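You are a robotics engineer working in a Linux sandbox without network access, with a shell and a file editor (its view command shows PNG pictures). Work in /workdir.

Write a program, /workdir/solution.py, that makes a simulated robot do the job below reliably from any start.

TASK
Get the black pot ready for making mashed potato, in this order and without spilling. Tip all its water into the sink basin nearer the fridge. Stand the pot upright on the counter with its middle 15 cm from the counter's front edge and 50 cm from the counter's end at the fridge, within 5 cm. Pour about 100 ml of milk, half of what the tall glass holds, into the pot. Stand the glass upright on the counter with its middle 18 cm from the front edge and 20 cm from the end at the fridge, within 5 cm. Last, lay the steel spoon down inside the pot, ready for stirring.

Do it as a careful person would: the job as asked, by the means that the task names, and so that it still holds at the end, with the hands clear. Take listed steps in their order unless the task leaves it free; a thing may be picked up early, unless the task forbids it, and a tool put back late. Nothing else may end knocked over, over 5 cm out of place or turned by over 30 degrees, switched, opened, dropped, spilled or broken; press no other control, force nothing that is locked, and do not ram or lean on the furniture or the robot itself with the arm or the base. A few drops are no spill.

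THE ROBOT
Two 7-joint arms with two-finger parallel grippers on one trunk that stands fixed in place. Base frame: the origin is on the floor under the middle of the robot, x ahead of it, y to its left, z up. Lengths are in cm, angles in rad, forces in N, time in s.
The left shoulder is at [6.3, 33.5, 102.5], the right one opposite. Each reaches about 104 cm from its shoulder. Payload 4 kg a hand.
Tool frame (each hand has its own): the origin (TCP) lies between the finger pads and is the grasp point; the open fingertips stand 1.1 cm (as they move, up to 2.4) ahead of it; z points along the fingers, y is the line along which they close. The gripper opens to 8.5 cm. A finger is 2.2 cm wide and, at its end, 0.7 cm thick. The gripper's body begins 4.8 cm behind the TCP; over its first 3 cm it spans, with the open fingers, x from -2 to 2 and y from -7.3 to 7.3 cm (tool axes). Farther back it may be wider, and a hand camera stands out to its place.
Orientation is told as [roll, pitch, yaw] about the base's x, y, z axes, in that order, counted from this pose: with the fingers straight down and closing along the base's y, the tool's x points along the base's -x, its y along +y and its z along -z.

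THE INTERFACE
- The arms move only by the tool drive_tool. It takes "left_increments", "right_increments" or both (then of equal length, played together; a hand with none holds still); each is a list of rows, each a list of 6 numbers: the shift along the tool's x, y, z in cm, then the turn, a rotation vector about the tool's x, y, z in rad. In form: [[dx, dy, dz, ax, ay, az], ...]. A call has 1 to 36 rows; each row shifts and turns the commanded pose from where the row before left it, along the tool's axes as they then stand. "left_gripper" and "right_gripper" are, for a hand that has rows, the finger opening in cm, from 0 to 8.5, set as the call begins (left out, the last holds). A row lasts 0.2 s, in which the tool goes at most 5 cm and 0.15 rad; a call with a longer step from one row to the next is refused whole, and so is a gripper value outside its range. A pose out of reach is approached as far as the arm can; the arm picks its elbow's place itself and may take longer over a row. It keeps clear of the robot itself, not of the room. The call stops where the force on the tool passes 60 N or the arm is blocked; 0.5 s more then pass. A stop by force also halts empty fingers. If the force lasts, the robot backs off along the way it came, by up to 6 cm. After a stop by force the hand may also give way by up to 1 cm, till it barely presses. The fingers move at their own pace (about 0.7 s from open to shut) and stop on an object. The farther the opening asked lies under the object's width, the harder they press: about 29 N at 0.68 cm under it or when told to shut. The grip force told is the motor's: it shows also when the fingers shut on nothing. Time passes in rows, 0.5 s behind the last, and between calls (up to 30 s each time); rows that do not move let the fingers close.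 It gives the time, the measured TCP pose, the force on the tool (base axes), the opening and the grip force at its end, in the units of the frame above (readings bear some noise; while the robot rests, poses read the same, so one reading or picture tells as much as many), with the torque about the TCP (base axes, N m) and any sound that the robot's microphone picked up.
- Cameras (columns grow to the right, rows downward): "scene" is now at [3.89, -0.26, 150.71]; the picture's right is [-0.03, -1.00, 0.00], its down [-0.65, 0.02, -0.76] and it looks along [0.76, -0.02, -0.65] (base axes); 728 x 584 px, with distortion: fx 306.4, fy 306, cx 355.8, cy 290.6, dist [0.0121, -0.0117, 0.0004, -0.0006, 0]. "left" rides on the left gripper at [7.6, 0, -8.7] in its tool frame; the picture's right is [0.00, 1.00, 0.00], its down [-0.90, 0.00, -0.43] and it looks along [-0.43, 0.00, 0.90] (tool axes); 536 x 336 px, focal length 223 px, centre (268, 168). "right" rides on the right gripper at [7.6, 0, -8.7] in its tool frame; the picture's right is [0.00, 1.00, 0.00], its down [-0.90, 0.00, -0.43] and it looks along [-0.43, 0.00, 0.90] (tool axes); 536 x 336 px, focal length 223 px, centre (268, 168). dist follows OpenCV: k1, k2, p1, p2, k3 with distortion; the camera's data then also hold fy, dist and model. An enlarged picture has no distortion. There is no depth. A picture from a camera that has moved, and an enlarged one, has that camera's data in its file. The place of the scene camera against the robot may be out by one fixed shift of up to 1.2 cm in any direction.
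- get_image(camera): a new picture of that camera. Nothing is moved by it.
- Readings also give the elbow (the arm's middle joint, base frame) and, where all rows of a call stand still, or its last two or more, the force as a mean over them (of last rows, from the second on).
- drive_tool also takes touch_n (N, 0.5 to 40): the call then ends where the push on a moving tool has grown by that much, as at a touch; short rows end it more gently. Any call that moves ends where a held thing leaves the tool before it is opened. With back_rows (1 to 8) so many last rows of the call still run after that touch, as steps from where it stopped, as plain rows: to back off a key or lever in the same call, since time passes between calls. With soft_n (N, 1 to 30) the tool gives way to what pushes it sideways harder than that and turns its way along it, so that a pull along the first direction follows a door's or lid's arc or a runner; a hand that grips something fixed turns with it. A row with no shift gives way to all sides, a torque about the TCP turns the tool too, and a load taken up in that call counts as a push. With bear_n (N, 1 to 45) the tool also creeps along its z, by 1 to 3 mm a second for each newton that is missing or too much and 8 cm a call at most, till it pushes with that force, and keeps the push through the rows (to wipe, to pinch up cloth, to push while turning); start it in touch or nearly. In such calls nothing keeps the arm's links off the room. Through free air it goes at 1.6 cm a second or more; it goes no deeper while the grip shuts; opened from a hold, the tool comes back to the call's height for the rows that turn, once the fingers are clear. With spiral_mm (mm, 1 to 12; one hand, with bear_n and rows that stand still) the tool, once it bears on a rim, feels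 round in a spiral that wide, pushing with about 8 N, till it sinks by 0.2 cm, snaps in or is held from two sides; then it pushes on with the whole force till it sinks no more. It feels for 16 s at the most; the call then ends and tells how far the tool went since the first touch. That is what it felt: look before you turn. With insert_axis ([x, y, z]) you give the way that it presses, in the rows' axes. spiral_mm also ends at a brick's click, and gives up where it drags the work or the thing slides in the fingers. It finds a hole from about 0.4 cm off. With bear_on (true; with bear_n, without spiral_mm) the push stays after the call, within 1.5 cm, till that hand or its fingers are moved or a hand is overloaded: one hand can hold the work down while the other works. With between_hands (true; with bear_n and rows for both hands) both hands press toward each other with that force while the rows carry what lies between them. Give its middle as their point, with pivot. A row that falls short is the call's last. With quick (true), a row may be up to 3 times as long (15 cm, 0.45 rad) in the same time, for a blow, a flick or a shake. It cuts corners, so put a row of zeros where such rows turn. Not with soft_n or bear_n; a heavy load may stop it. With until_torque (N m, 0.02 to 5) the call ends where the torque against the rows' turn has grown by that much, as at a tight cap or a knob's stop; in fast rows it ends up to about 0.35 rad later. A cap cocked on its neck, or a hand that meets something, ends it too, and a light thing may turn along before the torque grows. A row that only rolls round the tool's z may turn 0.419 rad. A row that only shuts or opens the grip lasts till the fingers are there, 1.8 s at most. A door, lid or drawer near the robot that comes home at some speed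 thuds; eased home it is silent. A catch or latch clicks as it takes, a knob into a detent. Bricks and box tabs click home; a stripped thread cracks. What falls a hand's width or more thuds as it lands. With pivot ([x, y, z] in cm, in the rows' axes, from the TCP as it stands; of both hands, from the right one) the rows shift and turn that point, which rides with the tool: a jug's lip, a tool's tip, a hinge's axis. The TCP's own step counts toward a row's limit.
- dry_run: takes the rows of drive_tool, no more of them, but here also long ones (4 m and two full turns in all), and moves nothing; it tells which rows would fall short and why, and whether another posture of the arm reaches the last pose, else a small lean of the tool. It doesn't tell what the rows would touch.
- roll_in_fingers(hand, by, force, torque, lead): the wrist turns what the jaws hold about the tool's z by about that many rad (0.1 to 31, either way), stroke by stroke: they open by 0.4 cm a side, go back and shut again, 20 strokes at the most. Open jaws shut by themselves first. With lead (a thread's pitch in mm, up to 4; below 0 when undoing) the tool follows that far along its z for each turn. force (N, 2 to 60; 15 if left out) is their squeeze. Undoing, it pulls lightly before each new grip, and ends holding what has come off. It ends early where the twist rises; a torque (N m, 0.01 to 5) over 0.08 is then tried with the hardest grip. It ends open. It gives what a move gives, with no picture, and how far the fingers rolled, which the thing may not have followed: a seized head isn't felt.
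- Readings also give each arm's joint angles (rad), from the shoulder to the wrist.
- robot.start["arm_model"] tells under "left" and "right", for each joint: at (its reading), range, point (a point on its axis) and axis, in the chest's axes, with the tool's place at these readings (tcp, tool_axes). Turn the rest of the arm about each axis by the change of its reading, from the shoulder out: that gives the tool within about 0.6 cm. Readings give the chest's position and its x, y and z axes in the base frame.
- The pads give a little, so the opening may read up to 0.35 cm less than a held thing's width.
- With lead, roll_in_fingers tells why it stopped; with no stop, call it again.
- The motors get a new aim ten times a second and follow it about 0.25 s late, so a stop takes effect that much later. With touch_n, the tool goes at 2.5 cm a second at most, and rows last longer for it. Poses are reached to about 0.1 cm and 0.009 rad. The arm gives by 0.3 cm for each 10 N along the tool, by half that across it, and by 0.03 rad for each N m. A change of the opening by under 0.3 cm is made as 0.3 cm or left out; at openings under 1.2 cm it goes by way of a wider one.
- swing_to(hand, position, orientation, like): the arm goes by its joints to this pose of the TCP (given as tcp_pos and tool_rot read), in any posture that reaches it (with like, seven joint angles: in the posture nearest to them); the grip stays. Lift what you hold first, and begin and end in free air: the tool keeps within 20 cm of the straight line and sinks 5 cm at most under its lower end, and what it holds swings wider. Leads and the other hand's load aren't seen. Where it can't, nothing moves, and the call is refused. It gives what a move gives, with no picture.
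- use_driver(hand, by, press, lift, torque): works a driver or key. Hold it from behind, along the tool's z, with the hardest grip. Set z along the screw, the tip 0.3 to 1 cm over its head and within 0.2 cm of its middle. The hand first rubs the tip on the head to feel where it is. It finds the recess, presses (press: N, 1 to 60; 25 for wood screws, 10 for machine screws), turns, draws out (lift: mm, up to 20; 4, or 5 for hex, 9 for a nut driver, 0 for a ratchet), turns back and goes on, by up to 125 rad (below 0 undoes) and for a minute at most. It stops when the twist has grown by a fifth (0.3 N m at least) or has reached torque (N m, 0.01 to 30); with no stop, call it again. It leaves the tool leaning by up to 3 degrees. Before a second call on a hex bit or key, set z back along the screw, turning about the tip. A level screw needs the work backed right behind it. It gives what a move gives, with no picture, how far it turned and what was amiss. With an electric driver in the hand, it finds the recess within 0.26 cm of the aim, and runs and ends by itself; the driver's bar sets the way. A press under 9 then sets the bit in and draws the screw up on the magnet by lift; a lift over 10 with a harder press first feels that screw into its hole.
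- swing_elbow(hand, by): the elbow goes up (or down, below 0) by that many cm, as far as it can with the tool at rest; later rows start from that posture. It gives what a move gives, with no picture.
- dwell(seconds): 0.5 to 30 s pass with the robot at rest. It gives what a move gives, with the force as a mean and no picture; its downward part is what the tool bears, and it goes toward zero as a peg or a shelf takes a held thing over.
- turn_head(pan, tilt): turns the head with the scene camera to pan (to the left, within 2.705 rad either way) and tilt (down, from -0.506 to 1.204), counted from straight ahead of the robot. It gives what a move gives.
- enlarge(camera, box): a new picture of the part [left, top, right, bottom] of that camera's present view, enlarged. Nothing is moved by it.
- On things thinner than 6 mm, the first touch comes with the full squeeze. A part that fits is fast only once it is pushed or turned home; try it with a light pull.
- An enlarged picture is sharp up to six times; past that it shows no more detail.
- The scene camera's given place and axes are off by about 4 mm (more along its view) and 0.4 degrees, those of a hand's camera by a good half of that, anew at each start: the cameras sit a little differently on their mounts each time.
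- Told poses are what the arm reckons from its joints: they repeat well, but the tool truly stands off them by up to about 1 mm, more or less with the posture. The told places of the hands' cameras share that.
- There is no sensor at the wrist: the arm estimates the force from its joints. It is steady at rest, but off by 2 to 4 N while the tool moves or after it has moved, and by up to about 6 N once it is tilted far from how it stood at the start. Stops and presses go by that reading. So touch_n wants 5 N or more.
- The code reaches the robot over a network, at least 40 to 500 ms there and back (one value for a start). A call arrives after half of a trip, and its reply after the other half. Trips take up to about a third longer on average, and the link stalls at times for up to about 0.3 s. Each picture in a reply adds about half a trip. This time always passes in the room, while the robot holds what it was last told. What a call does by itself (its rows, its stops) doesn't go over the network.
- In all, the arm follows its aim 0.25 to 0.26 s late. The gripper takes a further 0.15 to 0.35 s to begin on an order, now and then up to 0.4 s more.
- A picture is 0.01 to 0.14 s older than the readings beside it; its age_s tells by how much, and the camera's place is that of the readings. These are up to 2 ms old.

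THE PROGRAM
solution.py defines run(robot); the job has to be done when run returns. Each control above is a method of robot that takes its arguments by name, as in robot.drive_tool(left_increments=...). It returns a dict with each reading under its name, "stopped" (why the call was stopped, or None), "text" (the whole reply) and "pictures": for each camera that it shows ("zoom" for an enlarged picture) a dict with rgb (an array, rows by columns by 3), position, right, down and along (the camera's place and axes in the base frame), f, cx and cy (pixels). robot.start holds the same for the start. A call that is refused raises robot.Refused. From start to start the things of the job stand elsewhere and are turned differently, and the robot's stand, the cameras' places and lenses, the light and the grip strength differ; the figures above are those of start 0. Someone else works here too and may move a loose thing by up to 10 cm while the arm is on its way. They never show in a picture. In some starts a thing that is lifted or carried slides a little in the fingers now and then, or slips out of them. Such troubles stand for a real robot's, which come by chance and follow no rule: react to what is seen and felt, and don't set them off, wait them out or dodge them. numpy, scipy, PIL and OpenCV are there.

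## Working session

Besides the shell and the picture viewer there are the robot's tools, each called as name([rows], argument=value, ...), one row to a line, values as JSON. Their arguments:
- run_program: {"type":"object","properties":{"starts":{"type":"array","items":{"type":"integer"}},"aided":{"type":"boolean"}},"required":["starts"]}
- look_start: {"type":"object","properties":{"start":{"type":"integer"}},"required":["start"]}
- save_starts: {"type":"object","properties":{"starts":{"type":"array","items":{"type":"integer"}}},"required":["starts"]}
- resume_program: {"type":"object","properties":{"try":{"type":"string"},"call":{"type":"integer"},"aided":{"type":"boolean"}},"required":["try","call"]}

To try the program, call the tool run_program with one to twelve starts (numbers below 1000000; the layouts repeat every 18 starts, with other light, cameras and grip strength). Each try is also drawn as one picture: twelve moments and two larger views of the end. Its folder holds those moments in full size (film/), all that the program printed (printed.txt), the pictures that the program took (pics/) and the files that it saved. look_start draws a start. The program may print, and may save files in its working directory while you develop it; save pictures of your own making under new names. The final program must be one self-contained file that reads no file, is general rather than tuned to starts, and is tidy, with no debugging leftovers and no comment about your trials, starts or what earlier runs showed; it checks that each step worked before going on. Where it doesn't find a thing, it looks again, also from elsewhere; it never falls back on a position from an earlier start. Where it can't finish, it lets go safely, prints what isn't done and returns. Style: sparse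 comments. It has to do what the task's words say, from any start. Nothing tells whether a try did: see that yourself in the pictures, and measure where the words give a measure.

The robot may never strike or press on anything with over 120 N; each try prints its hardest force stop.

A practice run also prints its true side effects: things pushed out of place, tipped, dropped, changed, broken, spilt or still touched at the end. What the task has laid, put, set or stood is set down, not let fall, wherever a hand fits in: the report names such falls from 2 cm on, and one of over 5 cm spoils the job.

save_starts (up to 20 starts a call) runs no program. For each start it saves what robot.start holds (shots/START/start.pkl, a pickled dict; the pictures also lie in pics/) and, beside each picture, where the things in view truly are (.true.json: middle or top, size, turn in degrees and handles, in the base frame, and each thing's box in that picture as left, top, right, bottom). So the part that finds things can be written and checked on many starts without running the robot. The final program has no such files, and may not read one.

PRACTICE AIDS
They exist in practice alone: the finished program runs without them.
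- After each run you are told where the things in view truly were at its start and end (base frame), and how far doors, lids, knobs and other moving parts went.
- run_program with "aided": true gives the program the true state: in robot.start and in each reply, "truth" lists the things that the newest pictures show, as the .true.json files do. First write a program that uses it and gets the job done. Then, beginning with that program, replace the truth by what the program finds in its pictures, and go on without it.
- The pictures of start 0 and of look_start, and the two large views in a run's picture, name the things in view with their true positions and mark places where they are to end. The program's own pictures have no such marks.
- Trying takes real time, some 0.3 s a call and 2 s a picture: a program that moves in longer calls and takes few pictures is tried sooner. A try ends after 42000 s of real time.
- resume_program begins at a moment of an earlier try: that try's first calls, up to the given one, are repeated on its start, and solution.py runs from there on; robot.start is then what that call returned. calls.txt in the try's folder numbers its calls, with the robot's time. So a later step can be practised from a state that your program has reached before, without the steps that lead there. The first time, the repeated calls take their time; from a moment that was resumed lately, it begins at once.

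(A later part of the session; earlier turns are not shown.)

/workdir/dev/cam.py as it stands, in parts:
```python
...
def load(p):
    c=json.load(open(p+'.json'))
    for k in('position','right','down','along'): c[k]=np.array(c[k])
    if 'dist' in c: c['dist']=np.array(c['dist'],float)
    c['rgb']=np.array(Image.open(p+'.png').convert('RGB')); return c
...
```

```bash
cd /workdir; ls runs/006_start1 runs/006_start1/pics | head -80; cut -c1-220 runs/006_start1/printed.txt | head -260
```

```text
runs/006_start1:
calls.txt
film
film.png
log.pkl
pics
printed.txt
solution.py

runs/006_start1/pics:
000_left.json
000_left.png
000_right.json
000_right.png
000_scene.json
000_scene.png
004_left.json
004_left.png
005_right.json
005_right.png
011_left.json
011_left.png
012_right.json
012_right.png
013_scene.json
013_scene.png
014_zoom.json
014_zoom.png
015_zoom.json
015_zoom.png
016_zoom.json
016_zoom.png
017_zoom.json
017_zoom.png
018_zoom.json
018_zoom.png
024_left.json
024_left.png
025_right.json
025_right.png
026_zoom.json
026_zoom.png
032_left.json
032_left.png
036_left.json
036_left.png
042_left.json
042_left.png
044_right.json
044_right.png
045_zoom.json
045_zoom.png
048_left.json
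048_left.png
049_right.json
049_right.png
050_zoom.json
050_zoom.png
065_zoom.json
065_zoom.png
066_zoom.json
066_zoom.png
067_zoom.json
067_zoom.png
070_zoom.json
070_zoom.png
071_zoom.json
071_zoom.png
073_zoom.json
073_zoom.png
074_zoom.json
074_zoom.png
078_left.json
078_left.png
079_zoom.json
079_zoom.png
084_left.json
084_left.png
085_zoom.json
085_zoom.png
   TRUE black pot [50.6, 4.5, 96.8] -163.0 0
   TRUE tall glass [43.2, -24.8, 99.0] -73.0 0
   TRUE spoon [54.6, -47.4, 92.4] -151.0 0
2 drive_tool t 5.2 15 
      l [41.98, 16.08, 122.0] F [0.8, -1.6, 0.4] w 8.51 0.0 q [0.2, 0.02, 0.3, 1.51, -0.7, 1.55, 1.48]
      r [42.02, -24.01, 122.02] F [-0.7, 0.9, -2.9] w 8.51 0.0 q [0.09, 0.06, 0.38, 1.42, -0.63, 1.71, 1.6]
   TRUE colander [75.3, 1.5, 98.5] -148.0 0
3 get_image {'camera': 'left'}
4 get_image {'camera': 'right'}
5 drive_tool t 10.2 17 
      l [31.96, 34.02, 123.97] F [1.5, -0.6, -1.1] w 8.51 0.0 q [-0.24, -0.56, 0.32, 1.9, -0.52, 1.3, 1.0]
      r [29.98, -37.92, 125.94] F [-1.7, 2.6, -0.2] w 8.51 0.0 q [-0.39, -0.55, 0.43, 1.87, -0.61, 1.41, 1.18]
6 swing_to t 13.3 0 
      l [32.01, 34.04, 124.03] F [0.4, -1.2, -1.6] w 8.51 0.1 q [-1.05, -0.47, 0.03, 1.89, -0.82, 1.63, 1.42]
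7 swing_to t 16.8 0 
      r [29.97, -37.96, 125.98] F [-1.7, 2.5, -2.4] w 8.51 0.2 q [-1.38, -0.42, 0.05, 1.86, -0.9, 1.84, 1.62]
8 get_image {'camera': 'left'}
9 get_image {'camera': 'right'}
10 get_image {'camera': 'scene'}
11 enlarge {'camera': 'scene', 'box': [308, 178, 684, 479]}
   NOTE 1.93 times; it has an f, cx and cy of its own
12 enlarge {'camera': 'scene', 'box': [57, 178, 433, 479]}
   NOTE 1.93 times; it has an f, cx and cy of its own
13 enlarge {'camera': 'scene', 'box': [198, 217, 462, 429]}
   NOTE 2.74 times; it has an f, cx and cy of its own
14 enlarge {'camera': 'scene', 'box': [430, 293, 582, 415]}
   NOTE 4.77 times; it has an f, cx and cy of its own
15 enlarge {'camera': 'scene', 'box': [520, 267, 671, 389]}
   NOTE 4.77 times; it has an f, cx and cy of its own
pot room 4.897396727998232
16 drive_tool t 28.3 36 
      l [45.76, 20.22, 107.59] F [2.2, -1.2, -0.1] w 3.04 0.1 q [-0.53, 0.22, -0.78, 1.62, -0.12, 1.19, -0.49]
      r [59.08, -9.62, 113.85] F [-2.7, 2.5, -0.3] w 3.04 0.0 q [-1.83, -0.5, -1.61, 1.64, -1.11, 0.99, 0.97]
17 drive_tool t 31.5 12 
      l [45.75, 20.22, 107.59] F [1.6, -0.5, -0.6] w 3.04 0.1 q [-0.53, 0.22, -0.78, 1.62, -0.12, 1.19, -0.49]
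      r [55.61, -11.92, 107.4] F [-2.1, 1.9, -1.5] w 3.04 0.1 q [-2.59, -0.77, -2.03, 1.07, -1.12, 1.94, 0.56]
18 swing_to t 39.6 0 
      r [55.66, -11.9, 107.33] F [-0.8, 1.9, -1.0] w 3.04 0.0 q [0.1, 0.59, -0.03, 1.09, -0.5, 1.56, 0.2]
19 get_image {'camera': 'left'}
20 get_image {'camera': 'right'}
21 enlarge {'camera': 'scene', 'box': [198, 217, 462, 429]}
   NOTE 2.74 times; it has an f, cx and cy of its own
22 drive_tool t 42.4 4 
      l [45.78, 20.22, 103.64] F [1.1, -1.8, 0.4] w 3.04 0.0 q [-0.54, 0.27, -0.81, 1.72, -0.08, 1.07, -0.5]
      r [55.64, -11.89, 103.3] F [-1.2, 0.2, -1.3] w 3.04 0.0 q [0.1, 0.61, -0.03, 1.19, -0.5, 1.46, 0.26]
23 drive_tool t 44.8 8 
      l [46.11, 19.24, 100.28] F [0.5, -0.6, 1.2] w 3.04 0.0 q [-0.48, 0.32, -0.79, 1.78, -0.05, 0.96, -0.53]
      r [55.03, -10.2, 100.29] F [-0.8, 2.0, -1.3] w 3.04 0.1 q [0.12, 0.62, -0.04, 1.27, -0.51, 1.36, 0.27]
24 drive_tool t 47.2 5 
      l [46.18, 19.04, 100.4] F [2.1, -3.0, 0.7] w 1.49 32.4 q [-0.48, 0.32, -0.79, 1.78, -0.05, 0.96, -0.54]
      r [55.03, -10.13, 100.4] F [-2.0, 2.7, 2.3] w 1.49 31.9 q [0.12, 0.62, -0.04, 1.27, -0.51, 1.36, 0.26]
25 drive_tool t 49.4 7 
      l [46.09, 19.08, 103.57] F [1.6, -1.2, -5.1] w 1.49 31.2 q [-0.5, 0.27, -0.79, 1.71, -0.08, 1.06, -0.54]
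      r [55.0, -10.08, 103.4] F [-3.5, 3.8, -6.3] w 1.49 31.3 q [0.13, 0.6, -0.04, 1.21, -0.5, 1.44, 0.22]
   TRUE black pot [50.5, 4.6, 99.9] -163.0 0
26 get_image {'camera': 'left'}
27 drive_tool t 53.2 13 
      l [52.53, 39.99, 104.14] F [-0.2, -2.4, -5.0] w 1.45 31.6 q [-0.75, 0.63, -0.81, 1.23, 0.13, 1.53, 0.23]
      r [46.16, 9.83, 104.13] F [-1.5, 4.4, -7.6] w 1.49 32.1 q [0.66, 0.4, 0.02, 1.5, -0.45, 0.88, -0.63]
   TRUE black pot [49.4, 25.2, 100.2] 168.0 2
28 drive_tool t 57.6 18 
      l [68.4, 52.48, 107.48] F [2.0, 2.2, -6.9] w 1.45 32.0 q [-0.96, 0.84, -0.94, 0.97, 0.07, 1.21, 0.64]
      r [61.95, 22.09, 107.48] F [-1.7, -1.4, -7.0] w 1.49 31.6 q [1.01, 0.69, 0.34, 1.09, -0.06, 0.63, -0.84]
   TRUE black pot [67.5, 37.2, 104.1] 167.0 37
29 get_image {'camera': 'left'}
   TRUE black pot [67.6, 37.2, 104.1] 167.0 37
30 drive_tool t 65.2 32 
      l [70.32, 55.8, 108.48] F [1.9, 2.9, -8.2] w 1.45 31.9 q [-1.36, 1.19, -1.4, 1.41, -0.07, 0.54, 1.25]
      r [63.78, 25.45, 108.48] F [-3.3, -1.3, -4.5] w 1.49 31.8 q [1.57, 1.05, 1.19, 1.36, 0.12, 0.05, -1.25]
   TRUE black pot [71.0, 40.2, 107.3] 166.0 75
31 drive_tool t 73.5 24 
      l [63.73, 57.25, 108.83] F [4.1, 2.5, -9.0] w 1.49 31.9 q [-1.5, 1.81, -1.78, 1.61, 0.03, 0.46, 1.74]
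      r [57.18, 26.99, 108.69] F [-2.0, -0.1, -5.9] w 1.49 31.3 q [1.77, 1.5, 1.46, 1.5, -1.32, -0.37, -0.04]
   TRUE black pot [64.4, 41.7, 109.8] -10.0 107
33 get_image {'camera': 'left'}
34 get_image {'camera': 'right'}
35 enlarge {'camera': 'scene', 'box': [0, 50, 392, 364]}
   NOTE 1.84 times; it has an f, cx and cy of its own
36 drive_tool t 86.6 32 
      l [52.56, 40.07, 104.13] F [3.3, 3.9, -5.8] w 1.49 31.5 q [-0.75, 0.61, -0.79, 1.24, 0.12, 1.51, 0.23]
      r [46.26, 9.68, 104.32] F [-3.7, -5.4, -5.0] w 1.49 31.9 q [1.34, 0.6, 1.18, 1.52, -1.07, 1.25, -0.2]
   TRUE black pot [49.2, 25.3, 100.1] 168.0 2
37 get_image {'camera': 'left'}
   TRUE black pot [49.2, 25.3, 100.2] 168.0 2
38 get_image {'camera': 'right'}
39 enlarge {'camera': 'scene', 'box': [430, 293, 582, 415]}
   NOTE 4.77 times; it has an f, cx and cy of its own
stand 2.954139313256116 [14. 50.] 12.0
40 drive_tool t 92.4 17 
      l [46.84, 12.13, 103.28] F [0.7, 3.6, -4.0] w 1.45 31.8 q [-0.26, 0.36, -0.76, 1.62, -0.0, 1.07, -0.66]
      r [53.43, -18.43, 103.49] F [-0.4, -3.9, -6.1] w 1.49 31.5 q [0.55, 0.65, 1.01, 1.38, -0.95, 1.74, 0.67]
   TRUE black pot [49.8, -2.6, 99.1] -168.0 3
41 drive_tool t 94.2 5 
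      l [47.79, 12.14, 101.35] F [-0.5, 2.7, -2.4] w 1.45 31.3 q [-0.24, 0.4, -0.74, 1.63, 0.02, 1.02, -0.66]
      r [54.4, -18.42, 101.68] F [-1.5, -2.8, -1.9] w 1.49 31.6 q [0.52, 0.68, 0.99, 1.37, -0.97, 1.71, 0.68]
   TRUE black pot [50.7, -2.7, 97.2] -168.0 2
42 drive_tool t 95.8 11 STOP stopped in row 4 (right hand): the force on the tool changed by as much as was asked; the commanded pose now lies on the row's line, as far along as the tool got
      l [47.84, 12.13, 101.14] F [0.5, 0.6, -5.0] w 1.49 31.5 q [-0.24, 0.39, -0.74, 1.64, 0.02, 1.01, -0.66]
      r [54.48, -18.43, 101.7] F [-0.2, -0.2, -5.2] w 1.49 31.4 q [0.52, 0.68, 0.98, 1.38, -0.97, 1.71, 0.68]
   NOTE stopped in row 4 (right hand): the force on the tool changed by as much as was asked; the commanded pose now lies on the row's line, as far along as the tool got
   TRUE black pot [50.8, -2.7, 97.1] -168.0 2
43 drive_tool t 98.0 5 
      l [47.94, 12.0, 101.15] F [1.6, -0.8, 1.1] w 3.0 0.1 q [-0.24, 0.4, -0.74, 1.64, 0.02, 1.01, -0.65]
      r [54.46, -18.38, 101.62] F [-0.9, 1.0, 0.6] w 3.04 0.2 q [0.52, 0.68, 0.98, 1.38, -0.97, 1.71, 0.68]
   TRUE black pot [50.8, -2.6, 96.8] -168.0 0
44 drive_tool t 99.6 4 
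      l [47.68, 13.09, 104.5] F [1.1, 1.0, 0.8] w 3.0 0.1 q [-0.28, 0.36, -0.75, 1.58, -0.01, 1.11, -0.62]
      r [54.76, -20.05, 104.68] F [-2.3, 1.3, -1.5] w 3.04 0.1 q [0.47, 0.66, 0.98, 1.3, -0.95, 1.78, 0.65]
45 drive_tool t 101.1 4 
      l [47.72, 13.01, 109.5] F [1.5, -1.5, 1.3] w 3.0 0.0 q [-0.27, 0.32, -0.75, 1.45, -0.03, 1.26, -0.64]
      r [54.76, -20.14, 109.71] F [-1.4, 0.1, -0.5] w 3.04 0.0 q [0.43, 0.61, 0.93, 1.17, -0.92, 1.86, 0.54]
46 drive_tool t 110.1 36 
      l [32.02, 33.89, 123.96] F [2.0, -0.7, -2.2] w 3.0 0.0 q [-0.99, -0.48, 0.06, 1.9, -0.81, 1.61, 1.4]
      r [47.57, -37.94, 116.37] F [-1.2, 1.5, -0.7] w 3.04 0.1 q [0.99, -0.46, 0.79, 1.95, 0.5, 0.8, 0.02]
47 drive_tool t 114.5 18 
      l [32.01, 33.89, 123.97] F [2.2, -0.3, -1.4] w 3.0 0.1 q [-0.99, -0.48, 0.06, 1.9, -0.81, 1.61, 1.4]
      r [30.05, -38.23, 126.33] F [-0.7, 0.8, -0.1] w 3.04 0.2 q [0.76, -0.91, 0.38, 1.85, 0.31, 1.23, 0.05]
48 swing_to t 120.9 0 
      r [29.99, -38.04, 125.95] F [-3.3, 3.3, 0.5] w 3.04 0.0 q [-1.39, -0.42, 0.04, 1.86, -0.9, 1.84, 1.61]
49 drive_tool t 123.7 5 
      l [32.01, 33.92, 123.97] F [0.9, -0.8, -1.6] w 8.51 0.1 q [-0.99, -0.48, 0.06, 1.9, -0.81, 1.61, 1.4]
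      r [29.98, -38.02, 125.95] F [-3.2, 3.3, 0.5] w 8.48 0.0 q [-1.39, -0.42, 0.04, 1.86, -0.9, 1.84, 1.61]
50 enlarge {'camera': 'scene', 'box': [240, 215, 503, 426]}
   NOTE 2.75 times; it has an f, cx and cy of its own
51 enlarge {'camera': 'scene', 'box': [430, 293, 582, 415]}
   NOTE 4.77 times; it has an f, cx and cy of its own
52 enlarge {'camera': 'right', 'box': [147, 114, 313, 218]}
   NOTE 3.23 times; it has an f, cx and cy of its own
glass room 2.954139313256116 -36.0
53 drive_tool t 134.6 36 
      l [37.14, -20.45, 108.89] F [2.5, 0.3, -2.6] w 8.51 0.0 q [1.73, 0.48, 0.46, 2.1, -0.9, -0.83, 0.32]
54 enlarge {'camera': 'left', 'box': [112, 137, 421, 331]}
   NOTE 1.73 times; it has an f, cx and cy of its own
55 enlarge {'camera': 'right', 'box': [147, 114, 313, 218]}
   NOTE 3.23 times; it has an f, cx and cy of its own
56 drive_tool t 137.9 9 
      l [37.14, -20.44, 94.97] F [3.0, -0.7, -2.2] w 8.51 0.1 q [1.64, 0.84, 0.35, 2.16, -0.78, -1.1, -0.07]
57 enlarge {'camera': 'left', 'box': [28, 0, 504, 298]}
   NOTE 1.13 times; it has an f, cx and cy of its own
58 enlarge {'camera': 'right', 'box': [147, 114, 313, 218]}
   NOTE 3.23 times; it has an f, cx and cy of its own
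59 drive_tool t 141.1 8 
      l [42.85, -24.52, 94.97] F [1.4, 0.6, -3.0] w 8.51 0.0 q [1.53, 0.88, 0.37, 1.98, -0.69, -0.98, -0.03]
60 drive_tool t 143.5 5 
      l [42.81, -24.51, 94.99] F [1.4, 0.6, -3.0] w 6.07 31.5 q [1.53, 0.88, 0.37, 1.98, -0.69, -0.98, -0.03]
   TRUE tall glass [43.2, -24.8, 99.0] -72.0 0
61 get_image {'camera': 'left'}
62 enlarge {'camera': 'right', 'box': [147, 114, 313, 218]}
   NOTE 3.23 times; it has an f, cx and cy of its own
63 drive_tool t 148.2 13 
      l [42.77, -24.61, 107.92] F [3.1, -1.7, -6.5] w 5.87 32.1 q [1.59, 0.58, 0.46, 1.94, -0.8, -0.72, 0.27]
   TRUE tall glass [43.2, -25.0, 112.3] -71.0 0
64 drive_tool t 153.0 20 
      l [51.29, -2.73, 107.94] F [3.5, -0.6, -8.6] w 5.87 31.3 q [1.58, 0.52, 0.6, 2.11, -1.23, -0.87, 0.42]
   TRUE tall glass [51.9, -2.8, 112.3] -40.0 0
66 get_image {'camera': 'left'}
67 enlarge {'camera': 'right', 'box': [33, 0, 217, 115]}
   NOTE 2.91 times; it has an f, cx and cy of its own
68 enlarge {'camera': 'scene', 'box': [293, 196, 451, 323]}
   NOTE 4.57 times; it has an f, cx and cy of its own
tilt 70.54797854820347
69 drive_tool t 160.8 20 
      l [51.55, 0.9, 103.8] F [2.4, -0.4, -5.9] w 5.81 30.5 q [1.64, 0.58, 0.75, 2.17, -1.25, -0.73, 1.45]
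   TRUE tall glass [51.8, -3.1, 105.7] -27.0 63
70 drive_tool t 163.9 12 
      l [51.65, 1.1, 103.17] F [1.8, -0.5, -7.2] w 5.81 29.8 q [1.66, 0.63, 0.77, 2.15, -1.3, -0.73, 1.59]
   TRUE tall glass [51.9, -3.1, 104.5] -21.0 71
71 enlarge {'camera': 'scene', 'box': [256, 219, 484, 402]}
   NOTE 3.18 times; it has an f, cx and cy of its own
73 enlarge {'camera': 'right', 'box': [30, 22, 270, 172]}
   NOTE 2.23 times; it has an f, cx and cy of its own
74 drive_tool t 175.7 22 
      l [51.34, -2.67, 107.97] F [1.8, -0.9, -6.3] w 5.78 28.1 q [1.6, 0.53, 0.62, 2.11, -1.24, -0.86, 0.43]
   TRUE tall glass [52.1, -2.8, 112.4] -32.0 3
76 get_image {'camera': 'left'}
77 enlarge {'camera': 'right', 'box': [32, 0, 218, 116]}
   NOTE 2.88 times; it has an f, cx and cy of its own
78 enlarge {'camera': 'scene', 'box': [294, 194, 452, 321]}
   NOTE 4.57 times; it has an f, cx and cy of its own
tilt 74.9562124084158
79 drive_tool t 183.5 20 
      l [51.65, 0.99, 103.2] F [2.2, 1.0, -7.0] w 5.78 28.1 q [1.66, 0.62, 0.77, 2.16, -1.27, -0.72, 1.51]
   TRUE tall glass [52.0, -3.2, 104.8] -20.0 68
80 drive_tool t 186.7 12 
      l [51.66, 1.12, 103.5] F [4.5, -1.1, -5.9] w 5.78 28.2 q [1.69, 0.65, 0.8, 2.14, -1.35, -0.72, 1.7]
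   TRUE tall glass [52.0, -3.2, 104.5] -14.0 76
81 enlarge {'camera': 'scene', 'box': [256, 219, 484, 402]}
   NOTE 3.18 times; it has an f, cx and cy of its own
83 enlarge {'camera': 'right', 'box': [30, 22, 270, 172]}
   NOTE 2.23 times; it has an f, cx and cy of its own
84 drive_tool t 198.4 22 
      l [51.29, -2.69, 107.91] F [3.3, -0.8, -6.8] w 5.78 27.9 q [1.59, 0.53, 0.61, 2.11, -1.23, -0.87, 0.42]
   TRUE tall glass [52.0, -2.8, 112.3] -32.0 3
   TRUE tall glass [52.0, -2.8, 112.4] -32.0 3
86 get_image {'camera': 'left'}
87 enlarge {'camera': 'right', 'box': [34, 0, 218, 115]}
   NOTE 2.91 times; it has an f, cx and cy of its own
88 enlarge {'camera': 'scene', 'box': [294, 195, 452, 321]}
   NOTE 4.61 times; it has an f, cx and cy of its own
stand room 4.318766076338983 -20.0
89 drive_tool t 207.6 26 
      l [54.63, -32.87, 107.81] F [3.5, -0.4, -6.1] w 5.71 27.8 q [1.46, 0.9, 0.48, 1.26, -1.6, -0.64, 0.98]
   TRUE tall glass [55.5, -33.2, 112.2] -46.0 5
90 drive_tool t 210.7 12 
      l [54.6, -32.9, 95.9] F [2.7, -0.1, -6.5] w 5.71 27.6 q [1.49, 1.1, 0.52, 1.3, -1.44, -0.66, 0.63]
   TRUE tall glass [56.2, -33.5, 100.2] -46.0 9
91 drive_tool t 213.5 11 STOP stopped in row 10 (left hand): the force on the tool changed by as much as was asked; the commanded pose now lies on the row's line, as far along as the tool got
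      l [54.62, -32.92, 95.13] F [3.2, -1.1, -4.2] w 5.71 27.6 q [1.48, 1.11, 0.52, 1.3, -1.45, -0.65, 0.63]
   NOTE stopped in row 10 (left hand): the force on the tool changed by as much as was asked; the commanded pose now lies on the row's line, as far along as the tool got
   TRUE tall glass [56.3, -33.5, 99.4] -46.0 10
92 drive_tool t 215.7 5 
      l [54.63, -32.93, 95.17] F [1.9, -1.4, -0.5] w 8.48 0.0 q [1.48, 1.11, 0.52, 1.3, -1.44, -0.66, 0.63]
   TRUE tall glass [55.0, -33.1, 99.0] -46.0 0
93 drive_tool t 218.1 8 
      l [48.03, -30.47, 95.17] F [4.5, -1.7, -1.2] w 8.48 0.1 q [1.61, 1.04, 0.51, 1.49, -1.42, -0.74, 0.53]
94 enlarge {'camera': 'left', 'box': [29, 0, 505, 298]}
   NOTE 1.13 times; it has an f, cx and cy of its own
95 enlarge {'camera': 'right', 'box': [214, 84, 367, 180]}
   NOTE 3.50 times; it has an f, cx and cy of its own
96 drive_tool t 221.5 9 
      l [48.01, -30.52, 109.06] F [2.7, -0.2, -3.2] w 8.51 0.0 q [1.6, 0.81, 0.5, 1.44, -1.57, -0.72, 0.9]
97 drive_tool t 229.7 36 
      l [33.6, 34.7, 124.77] F [3.2, -0.1, -2.3] w 8.51 0.0 q [-0.19, -0.53, 0.35, 1.89, -0.54, 1.25, 1.03]
98 drive_tool t 230.7 1 
      l [31.83, 33.95, 124.03] F [2.6, 0.2, -1.4] w 8.51 0.1 q [-0.21, -0.57, 0.32, 1.9, -0.51, 1.28, 0.99]
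99 swing_to t 233.8 0 
      l [31.96, 33.98, 123.96] F [0.4, -0.9, -2.9] w 8.51 0.0 q [-1.05, -0.48, 0.03, 1.89, -0.82, 1.63, 1.42]
100 enlarge {'camera': 'scene', 'box': [466, 250, 599, 357]}
   NOTE 5.43 times; it has an f, cx and cy of its own
101 enlarge {'camera': 'right', 'box': [214, 84, 367, 180]}
   NOTE 3.50 times; it has an f, cx and cy of its own
102 enlarge {'camera': 'scene', 'box': [520, 267, 671, 389]}
   NOTE 4.77 times; it has an f, cx and cy of its own
103 enlarge {'camera': 'right', 'box': [262, 116, 434, 224]}
   NOTE 3.11 times; it has an f, cx and cy of its own
spoon [np.float64(3.384874513675483), 3.141592653589793, 0, 0]
104 drive_tool t 243.7 36 
      r [61.97, -19.36, 117.2] F [-2.8, 1.8, -0.9] w 2.64 0.1 q [-1.85, -0.44, -1.55, 1.65, -1.0, 0.85, 1.26]
105 drive_tool t 247.4 14 
      r [54.87, -47.24, 110.99] F [0.2, 1.1, 0.6] w 2.64 0.1 q [-2.94, -0.71, -1.84, 0.99, -0.71, 1.84, 1.29]
106 swing_to t 252.2 0 STOP stopped (right hand): the arm was blocked (forearm on something outside); the commanded pose is now the measured one
      r [47.8, -47.91, 127.86] F [-2.5, 1.2, 0.2] w 2.64 0.1 q [-1.45, 0.12, -1.0, 1.18, -0.22, 1.47, 1.07]
   NOTE the right forearm leant on something, up to 32 N
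   NOTE stops so far: 1
   NOTE stopped (right hand): the arm was blocked (forearm on something outside); the commanded pose is now the measured one
Traceback (most recent call last):
  File "solution.py", line 752, in run
    _run(r)
    ~~~~^^^
  File "solution.py", line 717, in run
    job.lay_spoon()
    ~~~~~~~~~~~~~^^
  File "solution.py", line 676, in lay_spoon
    self.travel({hand: shift(z=17) @ spoon @ grip}, grips={hand: SPOON_OPENING})
    ~~~~~~~~~~~^^^^^^^^^^^^^^^^^^^^^^^^^^^^^^^^^^^^^^^^^^^^^^^^^^^^^^^^^^^^^^^^^
  File "solution.py", line 474, in travel
    self.body.travel(routes, goals, grips)
    ~~~~~~~~~~~~~~~~^^^^^^^^^^^^^^^^^^^^^^
  File "solution.py", line 368, in travel
    self.swing(hand, goals[hand], route[-1])
```

View /workdir/runs/006_start1/film.png

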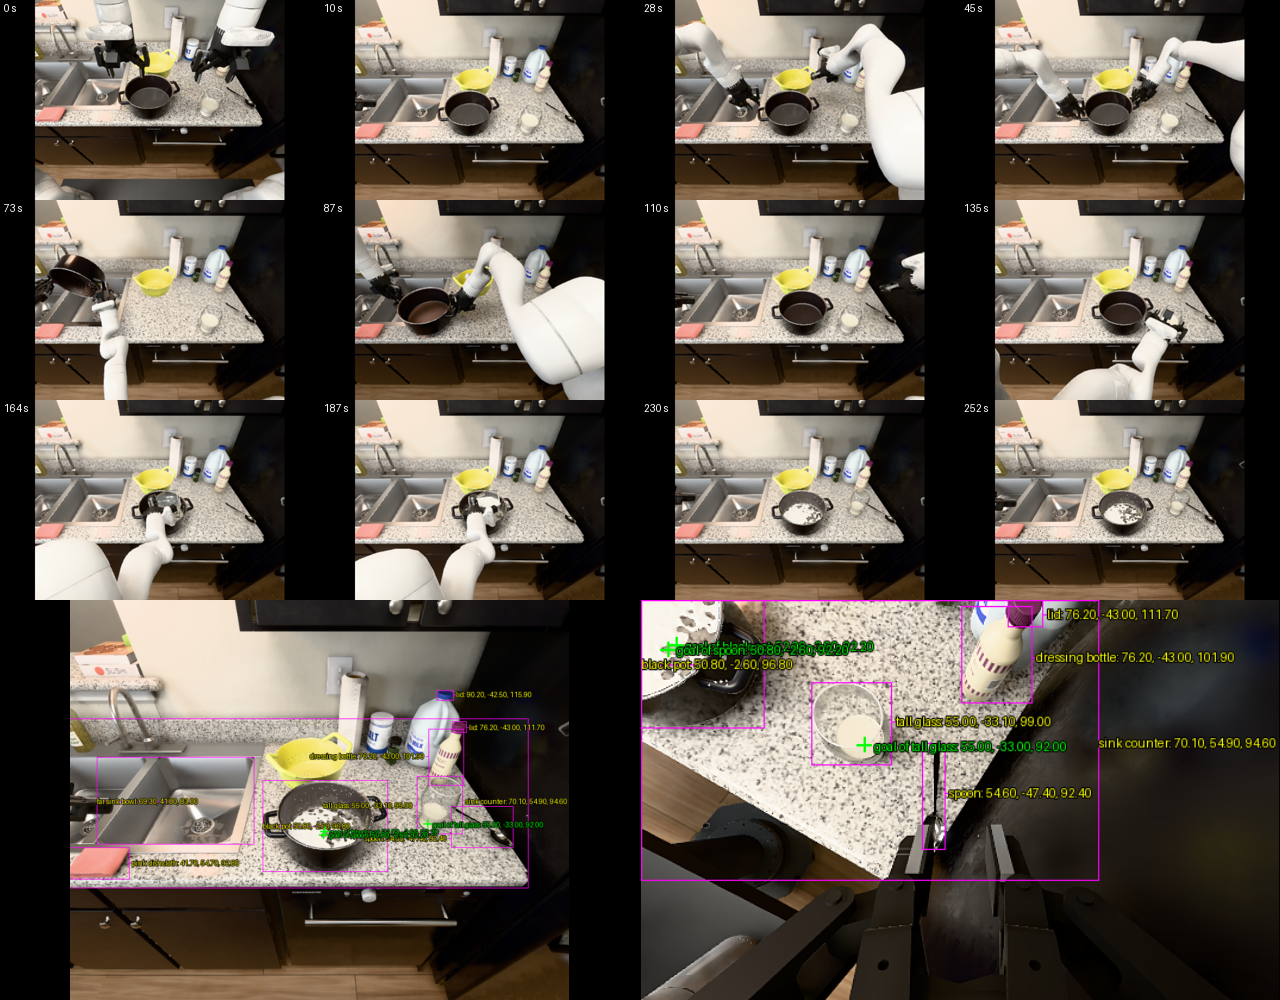

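```bash
cd /workdir; for r in 003 004 005; do echo == $r; grep -n -i "glass" runs/${r}_start0/printed.txt | cut -c1-200 | head -40; done; sed -n 1,80p runs/005_start0/printed.txt | cut -c1-220
```

```text
== 003
== 004
8:   TRUE {'name': 'tall glass', 'centre': [59.0, -26.3, 99.0], 'size': [9.2, 9.0, 15.0], 'yaw': 55.0, 'tilt': 0, 'foot_top_z': [91.5, 106.5]}
12:   TRUE {'name': 'tall glass', 'centre': [59.0, -26.3, 99.0], 'size': [9.2, 9.0, 15.0], 'yaw': 55.0, 'tilt': 0, 'foot_top_z': [91.5, 106.5]}
16:   TRUE {'name': 'tall glass', 'centre': [59.0, -26.3, 99.0], 'size': [9.2, 9.0, 15.0], 'yaw': 55.0, 'tilt': 0, 'foot_top_z': [91.5, 106.5]}
20:   TRUE {'name': 'tall glass', 'centre': [59.1, -26.3, 102.0], 'size': [9.2, 9.0, 15.0], 'yaw': 55.0, 'tilt': 0, 'foot_top_z': [94.5, 109.5]}
24:   TRUE {'name': 'tall glass', 'centre': [46.8, -1.2, 112.1], 'size': [9.2, 9.0, 15.0], 'yaw': 55.0, 'tilt': 0, 'foot_top_z': [104.6, 119.6]}
25:   TRUE {'name': 'tall glass', 'centre': [44.2, -4.8, 111.1], 'size': [9.2, 9.0, 15.0], 'yaw': 55.0, 'tilt': 55, 'foot_top_z': [103.0, 119.2]}
29:   TRUE {'name': 'tall glass', 'centre': [44.2, -4.8, 111.1], 'size': [9.2, 9.0, 15.0], 'yaw': 55.0, 'tilt': 55, 'foot_top_z': [103.0, 119.2]}
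33:   TRUE {'name': 'tall glass', 'centre': [46.7, -1.2, 112.2], 'size': [9.2, 9.0, 15.0], 'yaw': 55.0, 'tilt': 0, 'foot_top_z': [104.6, 119.7]}
34:   TRUE {'name': 'tall glass', 'centre': [44.2, -4.8, 111.0], 'size': [9.2, 9.0, 15.0], 'yaw': 55.0, 'tilt': 60, 'foot_top_z': [103.3, 118.8]}
38:   TRUE {'name': 'tall glass', 'centre': [44.2, -4.8, 111.0], 'size': [9.2, 9.0, 15.0], 'yaw': 55.0, 'tilt': 60, 'foot_top_z': [103.3, 118.8]}
42:   TRUE {'name': 'tall glass', 'centre': [46.7, -1.1, 112.1], 'size': [9.2, 9.0, 15.0], 'yaw': 56.0, 'tilt': 0, 'foot_top_z': [104.6, 119.6]}
43:   TRUE {'name': 'tall glass', 'centre': [44.2, -4.8, 111.0], 'size': [9.2, 9.0, 15.0], 'yaw': 56.0, 'tilt': 64, 'foot_top_z': [103.5, 118.5]}
47:   TRUE {'name': 'tall glass', 'centre': [44.2, -4.8, 111.0], 'size': [9.2, 9.0, 15.0], 'yaw': 56.0, 'tilt': 64, 'foot_top_z': [103.5, 118.5]}
51:   TRUE {'name': 'tall glass', 'centre': [46.6, -1.2, 112.1], 'size': [9.2, 9.0, 15.0], 'yaw': 55.0, 'tilt': 0, 'foot_top_z': [104.6, 119.6]}
52:   TRUE {'name': 'tall glass', 'centre': [44.2, -4.7, 111.0], 'size': [9.2, 9.0, 15.0], 'yaw': 55.0, 'tilt': 68, 'foot_top_z': [103.9, 118.1]}
56:   TRUE {'name': 'tall glass', 'centre': [44.2, -4.7, 111.0], 'size': [9.2, 9.0, 15.0], 'yaw': 55.0, 'tilt': 68, 'foot_top_z': [103.9, 118.1]}
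60:   TRUE {'name': 'tall glass', 'centre': [46.7, -1.2, 112.1], 'size': [9.2, 9.0, 15.0], 'yaw': 55.0, 'tilt': 0, 'foot_top_z': [104.6, 119.6]}
61:   TRUE {'name': 'tall glass', 'centre': [44.3, -4.7, 110.9], 'size': [9.2, 9.0, 15.0], 'yaw': 56.0, 'tilt': 72, 'foot_top_z': [104.2, 117.6]}
65:   TRUE {'name': 'tall glass', 'centre': [44.3, -4.7, 110.9], 'size': [9.2, 9.0, 15.0], 'yaw': 56.0, 'tilt': 72, 'foot_top_z': [104.2, 117.7]}
69:   TRUE {'name': 'tall glass', 'centre': [46.7, -1.2, 112.1], 'size': [9.2, 9.0, 15.0], 'yaw': 55.0, 'tilt': 0, 'foot_top_z': [104.6, 119.6]}
70:   TRUE {'name': 'tall glass', 'centre': [44.3, -4.6, 111.0], 'size': [9.2, 9.0, 15.0], 'yaw': 56.0, 'tilt': 76, 'foot_top_z': [104.7, 117.3]}
74:   TRUE {'name': 'tall glass', 'centre': [44.3, -4.6, 111.0], 'size': [9.2, 9.0, 15.0], 'yaw': 56.0, 'tilt': 76, 'foot_top_z': [104.7, 117.4]}
78:   TRUE {'name': 'tall glass', 'centre': [46.7, -1.1, 112.1], 'size': [9.2, 9.0, 15.0], 'yaw': 55.0, 'tilt': 0, 'foot_top_z': [104.6, 119.6]}
83:   TRUE {'name': 'tall glass', 'centre': [59.1, -26.2, 99.0], 'size': [9.2, 9.0, 15.0], 'yaw': 55.0, 'tilt': 0, 'foot_top_z': [91.5, 106.5]}
== 005
37:{'name': 'tall glass', 'centre': [59.0, -26.7, 99.0], 'size': [9.2, 9.0, 15.0], 'yaw': 60.0, 'tilt': 0, 'foot_top_z': [91.5, 106.5]}
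q t 4.1 stop None
    l [40.01, 20.04, 123.97] [0.005, 0.0, 1.574] F [0.3, -0.5, 1.6] M [-0.29, -0.1, 0.38] w 8.53 0.1 q [0.45, 0.166, 0.122, 1.049, -0.024, 1.932, 1.23] e [12.6, 30.41, 144.0]
    r [40.06, -19.99, 123.95] [0.002, -0.004, -1.572] F [-1.2, 0.9, 0.3] M [0.0, -0.16, -0.16] w 8.53 0.0 q [0.478, 0.164, 0.152, 1.052, -0.023, 1.927, 1.232] e [12.39, -30.31, 144.0]
mid t 6.0 stop None
    l [41.98, 16.04, 122.03] [0.002, 0.695, 1.747] F [1.1, 1.5, 1.6] M [-0.12, 0.43, 0.09] w 8.53 0.0 q [0.168, 0.024, 0.258, 1.508, -0.698, 1.55, 1.48] e [7.31, 33.4, 144.49]
    r [42.08, -15.99, 121.97] [0.002, 0.696, -1.747] F [-1.1, 2.3, 0.2] M [-0.18, -0.26, -0.36] w 8.53 0.0 q [0.194, 0.023, 0.284, 1.513, -0.7, 1.543, 1.482] e [7.19, -33.29, 144.5]
survey t 8.6 stop None
    l [31.96, 30.03, 121.92] [0.007, 0.841, 2.712] F [-1.1, 0.1, 2.5] M [0.0, 0.43, 0.38] w 8.53 0.0 q [-0.168, -0.62, 0.211, 1.998, -0.497, 1.169, 0.869] e [-18.1, 29.52, 136.8]
    r [30.02, -37.97, 121.98] [0.004, 0.841, -2.878] F [-0.3, 3.9, -0.2] M [-0.07, -0.13, -0.5] w 8.53 0.0 q [-0.251, -0.639, 0.36, 1.979, -0.424, 1.208, 0.908] e [-18.3, -27.39, 136.4]
level t 14.0 stop None
    l [47.71, 28.24, 127.21] [-1.201, 1.541, 2.046] F [-1.8, -1.4, 1.4] M [-0.32, 0.38, 0.32] w 8.53 0.1 q [-0.072, -0.394, -0.419, 2.388, -0.88, -0.55, 0.653] e [-10.39, 32.41, 141.19]
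    r [46.84, -31.31, 127.1] [2.932, 1.475, -0.171] F [-0.6, 1.4, 1.0] M [0.32, 0.22, -0.45] w 8.53 0.1 q [-1.51, -0.709, -0.599, 2.529, -2.182, 1.253, 1.962] e [3.7, -5.49, 134.2]
a t 22.7 stop None
    l [22.5, 32.84, 131.88] [-0.016, 0.853, -3.063] F [0.6, 0.1, 0.9] M [-0.19, 0.18, 0.32] w 8.53 0.0 q [-0.159, -0.81, -0.038, 1.656, -0.044, 1.442, 0.019] e [-24.21, 28.71, 131.49]
    r [46.23, -16.28, 126.85] [1.984, 1.464, -1.636] F [-0.1, 0.8, 0.6] M [0.48, 0.2, -0.35] w 8.53 0.1 q [-1.724, -1.705, -0.276, 1.998, -1.374, 1.194, 0.316] e [11.78, 8.3, 96.71]
a t 24.5 stop None
    l [22.51, 32.85, 131.88] [-0.014, 0.853, -3.063] F [0.7, -1.7, 0.3] M [-0.01, 0.11, 0.48] w 8.53 0.0 q [-0.159, -0.81, -0.038, 1.658, -0.044, 1.442, 0.019] e [-24.21, 28.71, 131.49]
    r [29.86, -26.88, 129.79] [2.302, 1.349, -2.096] F [2.0, 1.5, -0.2] M [0.36, 0.0, -0.15] w 8.53 0.0 q [-1.901, -1.772, -0.059, 1.881, -0.677, 1.3, 0.192] e [18.91, 6.21, 94.11]
a t 26.1 stop None
    l [22.5, 32.85, 131.88] [-0.014, 0.853, -3.063] F [-0.1, -0.5, 0.8] M [-0.17, 0.08, 0.33] w 8.53 0.0 q [-0.159, -0.81, -0.038, 1.658, -0.044, 1.442, 0.019] e [-24.21, 28.71, 131.49]
    r [37.04, -23.78, 118.39] [0.548, 1.3, 2.841] F [0.2, -0.1, 0.1] M [0.14, 0.02, -0.06] w 8.53 0.1 q [-1.73, -1.726, -0.215, 1.981, -0.922, 1.48, 0.211] e [12.01, 8.11, 95.79]
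a t 27.4 stop None
    l [22.5, 32.85, 131.88] [-0.014, 0.853, -3.063] F [-0.9, -1.2, 2.2] M [-0.11, 0.17, 0.42] w 8.53 0.1 q [-0.159, -0.812, -0.038, 1.658, -0.044, 1.442, 0.019] e [-24.21, 28.71, 131.49]
    r [45.56, -18.25, 115.92] [0.552, 1.3, 2.843] F [0.6, 1.7, -0.4] M [0.04, 0.03, -0.1] w 8.53 0.1 q [-1.843, -1.792, -0.298, 1.759, -1.059, 1.567, -0.038] e [16.49, 6.72, 93.09]
pre t 29.5 stop None
    l [22.5, 32.85, 131.88] [-0.014, 0.854, -3.063] F [-0.1, -0.2, 1.6] M [-0.22, 0.14, 0.31] w 8.53 0.1 q [-0.159, -0.81, -0.038, 1.658, -0.044, 1.442, 0.019] e [-24.21, 28.71, 131.49]
    r [41.05, -21.09, 102.04] [0.4, 1.29, 2.96] F [-0.6, 1.6, 1.5] M [0.37, 0.36, -0.06] w 8.53 0.0 q [-1.641, -2.115, -0.358, 2.297, -1.255, 1.494, 0.159] e [7.9, 2.81, 80.5]
grip t 37.8 stop None
    l [22.5, 32.85, 131.88] [-0.014, 0.854, -3.063] F [-0.2, -0.2, 1.5] M [-0.21, 0.13, 0.28] w 8.53 0.0 q [-0.159, -0.81, -0.038, 1.658, -0.044, 1.442, 0.019] e [-24.21, 28.71, 131.49]
    r [51.01, -27.68, 100.59] [0.401, 1.288, 2.962] F [-1.7, 2.0, 0.2] M [0.25, 0.07, -0.11] w 0.0 23.5 q [-1.913, -2.101, -0.536, 2.318, -1.637, 1.382, 0.281] e [17.5, 1.31, 80.91]
up t 42.3 stop None
    l [22.51, 32.85, 131.88] [-0.014, 0.854, -3.063] F [0.4, -1.1, 1.2] M [-0.1, 0.14, 0.4] w 8.53 0.0 q [-0.159, -0.81, -0.038, 1.656, -0.044, 1.442, 0.019] e [-24.21, 28.71, 131.49]
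    r [50.64, -21.24, 121.75] [0.398, 1.288, 2.958] F [0.8, 1.3, 1.8] M [0.34, 0.27, -0.32] w 0.0 23.7 q [-1.911, -1.599, -0.311, 1.874, -1.353, 1.468, 0.304] e [19.49, 6.82, 101.09]
obs t 46.8 stop None
    l [57.32, 4.64, 130.13] [-1.777, 1.553, 0.672] F [0.4, 1.2, 3.1] M [0.11, 0.81, 0.28] w 8.53 0.1 q [2.004, -0.307, 1.445, 2.058, 0.3, -0.429, 0.051] e [12.09, 43.6, 142.8]
    r [50.65, -21.24, 121.71] [0.402, 1.288, 2.961] F [-1.0, 1.7, 0.2] M [0.16, 0.02, 0.0] w 0.0 23.2 q [-1.911, -1.6, -0.311, 1.874, -1.353, 1.466, 0.304] e [19.5, 6.8, 100.97]
{'name': 'tall glass', 'centre': [59.0, -26.7, 99.0], 'size': [9.2, 9.0, 15.0], 'yaw': 60.0, 'tilt': 0, 'foot_top_z': [91.5, 106.5]}
```

```bash
cd /workdir; cat dev/e4.py; python -c "
import pickle
L=pickle.load(open('runs/006_start1/log.pkl','rb'))
print(L[0][2]['arm_model'])
print(L[90][2]['text'])
print(L[90][2]['truth'])
"
```

```text
def run(robot):
    np.set_printoptions(precision=2,suppress=True)
    b=Bot(robot); T=truth(robot.start)
    G=np.array(T['tall glass']['centre']); G[2]=91.5
    A={h:Arm(robot.start,h) for h in('left','right')}
    def pic(c): return robot.get_image(camera=c)['pictures'][c]
    def swing(h,p,R,seed):
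        q,ok=solve(A[h],p,R,seed); print('ik',q,ok)
        b.last=robot.swing_to(hand=h,position=[*map(float,p)],orientation=[*map(float,Rot.from_matrix(R@R0).as_euler('xyz'))],like=[*map(float,q)])
        b.cmd[h]=(np.array(p,float),R); b.show('swing')
    robot.turn_head(pan=0,tilt=0.75)
    b.go({'left':([40,20,124],side_R(-90,90)),'right':([40,-20,124],side_R(90,90))}); b.show('q')
    b.go({'left':([42,16,122],side_R(-80,50)),'right':([42,-16,122],side_R(80,50))}); b.show('mid'); pic('left'); pic('right')
    b.go({'left':([32,30,122],side_R(-25,42)),'right':([30,-38,122],side_R(15,42))}); b.show('survey'); pic('left'); pic('right'); c=pic('scene')
    zoom(robot,'scene',c,[55,-30,92],27); zoom(robot,'scene',c,[58,25,92],35); zoom(robot,'scene',c,[85,60,105],20); zoom(robot,'scene',c,[75,1,100],17)
    b.go({'left':([50,28,128],side_R(10,-5)),'right':([50,-30,128],side_R(0,-15))}); b.show('level'); pic('left'); pic('right')
    b.go({'left':([50,22,112],side_R(-40,5))}); pic('left')
    b.go({'left':([32,40,122],side_R(-25,42))})
    R=side_R(-75,-14); fw=np.r_[R[:2,2],0]; fw/=np.linalg.norm(fw)
    b.go({'right':([50,-15,128],side_R(-30,-10))}); b.show('a')
    b.go({'right':([33,-25,128],side_R(-75,-10))}); b.show('a'); pic('right')
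    R=side_R(-50,8); fw=np.r_[R[:2,2],0]; fw/=np.linalg.norm(fw)
    b.go({'right':([42,-22,118],R)}); b.show('a')
    g=G+[0,0,3.6]-0.5*fw
    b.go({'right':(g-12*fw+[0,0,22],R)}); b.show('a')
    R=side_R(-35,8); fw=np.r_[R[:2,2],0]; fw/=np.linalg.norm(fw); g=G+[0,0,3.6]-0.5*fw
    b.go({'right':(g-12*fw+[0,0,15],R)}); b.go({'right':(g-12*fw,R)}); b.show('pre'); c=pic('right')
    zoom(robot,'right',c,G+[0,0,4],5.5)
    b.go({'right':(g,R)},v=1,touch_n=8); b.grip({'right':0},5); b.show('grip')
    b.go({'right':(g+[0,0,3],R)},v=1); b.go({'right':([55,-20,116],R)},v=1.5); b.show('up')
    b.go({'left':([48,-2,120],side_R(-70,0))}); b.show('obs')
    d=robot.get_image(camera='left'); c=d['pictures']['left']; t=truth(d)['tall glass']; print(t)
    zoom(robot,'left',c,t['centre'],9)
    for dz in(-4,4): zoom(robot,'left',c,np.array(t['centre'])+[0,0,dz],5)
    b.go({'left':([32,30,122],side_R(-25,42))})
    b.go({'right':(g+[0,0,2],R)},v=1.5); b.go({'right':(g-[0,0,1],R)},v=.2,touch_n=6); b.grip({'right':8.5},4); b.go({'right':(g-12*fw,R)},v=2)
{'left': {'at': [0.6243, 0.19722, -0.02932, 1.04667, 0.00541, 1.89839, 2.49111], 'range': [[-3.05433, 3.05433], [-2.19911, 2.19911], [-3.05433, 3.05433], [0.03491, 2.53073], [-3.05433, 3.05433], [-2.04204, 2.04204], [-3.05433, 3.05433]], 'point': [[6.0, 33.0, -12.84], [6.31, 33.44, 0.0], [10.03, 31.54, 20.63], [12.99, 28.63, 41.26], [28.3, 16.16, 47.96], [36.27, 10.06, 51.37], [36.25, 10.05, 34.62]], 'axis': [[0.0, 0.0, -1.0], [0.5845, 0.8114, 0.0], [0.159, -0.1145, 0.9806], [0.6077, 0.7942, -0.0058], [0.7532, -0.574, 0.3212], [0.6063, 0.7953, -0.0006], [-0.0007, -0.0002, -1.0]], 'slides': [False, False, False, False, False, False, False], 'tcp': [36.24, 10.05, 20.42], 'tool_axes': [[-1.0, 0.0009, 0.0007], [0.0009, 1.0, -0.0002], [-0.0007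, -0.0002, -1.0]]}, 'right': {'at': [0.52849, 0.0569, -0.00384, 1.21178, 0.00192, 1.87361, 2.60839], 'range': [[-3.05433, 3.05433], [-2.19911, 2.19911], [-3.05433, 3.05433], [0.03491, 2.53073], [-3.05433, 3.05433], [-2.04204, 2.04204], [-3.05433, 3.05433]], 'point': [[6.0, -33.0, -12.84], [6.27, -33.46, 0.0], [7.63, -33.41, 21.0], [8.34, -32.26, 42.01], [25.16, -21.61, 48.21], [33.87, -16.46, 51.36], [33.86, -16.48, 34.62]], 'axis': [[0.0, 0.0, 1.0], [-0.5042, 0.8636, 0.0], [-0.0492, -0.0287, -0.9984], [-0.5075, 0.8616, 0.0002], [-0.8226, -0.4845, -0.2975], [-0.507, 0.8619, -0.0015], [-0.0001, 0.0017, 1.0]], 'slides': [False, False, False, False, False, False, False], 'tcp': [33.86, -16.5, 20.41], 'tool_axes': [[-1.0, 0.0014, -0.0001], [0.0014, 1.0, -0.0017], [0.0001, -0.0017, -1.0]]}}
t: 210.7
left_tcp_pos: [54.6, -32.9, 95.9]
left_tool_rot: [0.0, 1.393, 2.799]
left_ft_force: [2.7, -0.1, -6.5]
left_moment: [-0.17, -0.5, -0.23]
left_gripper_width: 5.71
left_grasp_force: 27.6
left_joint angles: [1.487, 1.1, 0.524, 1.304, -1.445, -0.656, 0.63]
left_elbow: [9.82, -4.52, 121.32]
right_tcp_pos: [29.99, -38.02, 125.95]
right_tool_rot: [-0.004, 0.904, -2.763]
right_ft_force: [-2.1, 1.0, -3.7]
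right_moment: [0.19, -0.79, -0.13]
right_gripper_width: 8.48
right_grasp_force: 0.0
right_joint angles: [-1.389, -0.419, 0.042, 1.857, -0.897, 1.841, 1.613]
right_elbow: [2.4, -16.29, 140.89]
left joints allow a turn about the tool's z of: [2.443, -3.84]
chest position: [0.03, -0.01, 102.47]
chest axes: [[1.0, 0.0, -0.0001], [0.0, 1.0, 0.0], [0.0001, 0.0, 1.0]]
head pan, tilt: [0.0, 0.75]
[{'name': 'black pot', 'centre': [50.8, -2.6, 96.8], 'size': [24.6, 32.9, 10.6], 'yaw': -168.0, 'tilt': 0, 'foot_top_z': [91.5, 102.1], 'handles': [[47.6, 12.2, 100.2], [54.1, -17.5, 100.2]]}, {'name': 'far sink bowl', 'centre': [69.3, 41.8, 83.0], 'size': [44.0, 39.0, 17.5], 'yaw': 180.0, 'tilt': 0, 'foot_top_z': [74.2, 91.7]}, {'name': 'sink counter', 'centre': [70.1, 54.9, 94.6], 'size': [65.8, 215.8, 14.3], 'yaw': 180.0, 'tilt': 0, 'foot_top_z': [87.5, 101.8]}, {'name': 'tall glass', 'centre': [56.2, -33.5, 100.2], 'size': [9.2, 9.0, 15.0], 'yaw': -46.0, 'tilt': 9, 'foot_top_z': [91.8, 108.6]}, {'name': 'counter beside the fridge', 'top': [57.0, -31.0, 91.5], 'size': [34.0, 38.0], 'yaw': 180.0}, {'name': 'spoon', 'centre': [54.6, -47.4, 92.4], 'size': [18.9, 3.9, 1.8], 'yaw': -151.0, 'tilt': 0, 'foot_top_z': [91.5, 93.3], 'handles': [[56.9, -46.1, 92.3]]}, {'name': 'dressing bottle', 'centre': [76.2, -43.0, 101.9], 'size': [6.2, 6.2, 20.8], 'yaw': -158.0, 'tilt': 0, 'foot_top_z': [91.5, 112.3]}, {'name': 'dishwasher start button', 'centre': [40.4, -43.0, 78.9], 'handles': [[40.2, -43.0, 78.9]], 'moves': 'slides', 'axis': [1.0, 0.0, 0.0], 'now': -0.0, 'shut_open': [0.0, 0.2]}, {'name': 'dishwasher program dial', 'centre': [39.5, -15.0, 79.5], 'handles': [[39.2, -15.0, 79.5]], 'moves': 'turns', 'axis': [1.0, 0.0, 0.0], 'pivot': [40.6, -15.0, 79.5], 'now': 0.0, 'shut_open': [0.0, 240.0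]}, {'name': 'lid', 'centre': [76.2, -43.0, 111.7], 'size': [3.6, 3.6, 1.8], 'yaw': -158.0, 'tilt': 0, 'foot_top_z': [110.8, 112.6]}, {'name': 'dishwasher power button', 'centre': [40.4, -9.0, 78.9], 'handles': [[40.2, -9.0, 78.9]], 'moves': 'slides', 'axis': [1.0, 0.0, 0.0], 'now': -0.0, 'shut_open': [0.0, 0.2]}, {'name': 'parsley jar', 'centre': [87.0, -29.0, 96.4], 'size': [4.6, 4.6, 9.8], 'yaw': 180.0, 'tilt': 0, 'foot_top_z': [91.5, 101.3]}, {'name': 'lid', 'centre': [87.0, -29.0, 100.9], 'size': [3.9, 3.9, 1.5], 'yaw': 180.0, 'tilt': 0, 'foot_top_z': [100.1, 101.6]}, {'name': 'milk jug', 'centre': [88.8, -42.3, 103.9], 'size': [17.9, 15.0, 24.8], 'yaw': 172.0, 'tilt': 0, 'foot_top_z': [91.5, 116.3], 'handles': [[82.1, -41.4, 109.0]]}, {'name': 'colander', 'centre': [75.3, 1.5, 98.5], 'size': [22.8, 28.1, 14.0], 'yaw': -148.0, 'tilt': 0, 'foot_top_z': [91.5, 105.5], 'handles': [[68.5, 12.3, 104.3], [82.1, -9.4, 104.3]]}, {'name': 'salt canister', 'centre': [95.8, -25.0, 98.4], 'size': [8.4, 8.4, 13.8], 'yaw': -150.0, 'tilt': 0, 'foot_top_z': [91.5, 105.3]}]
```

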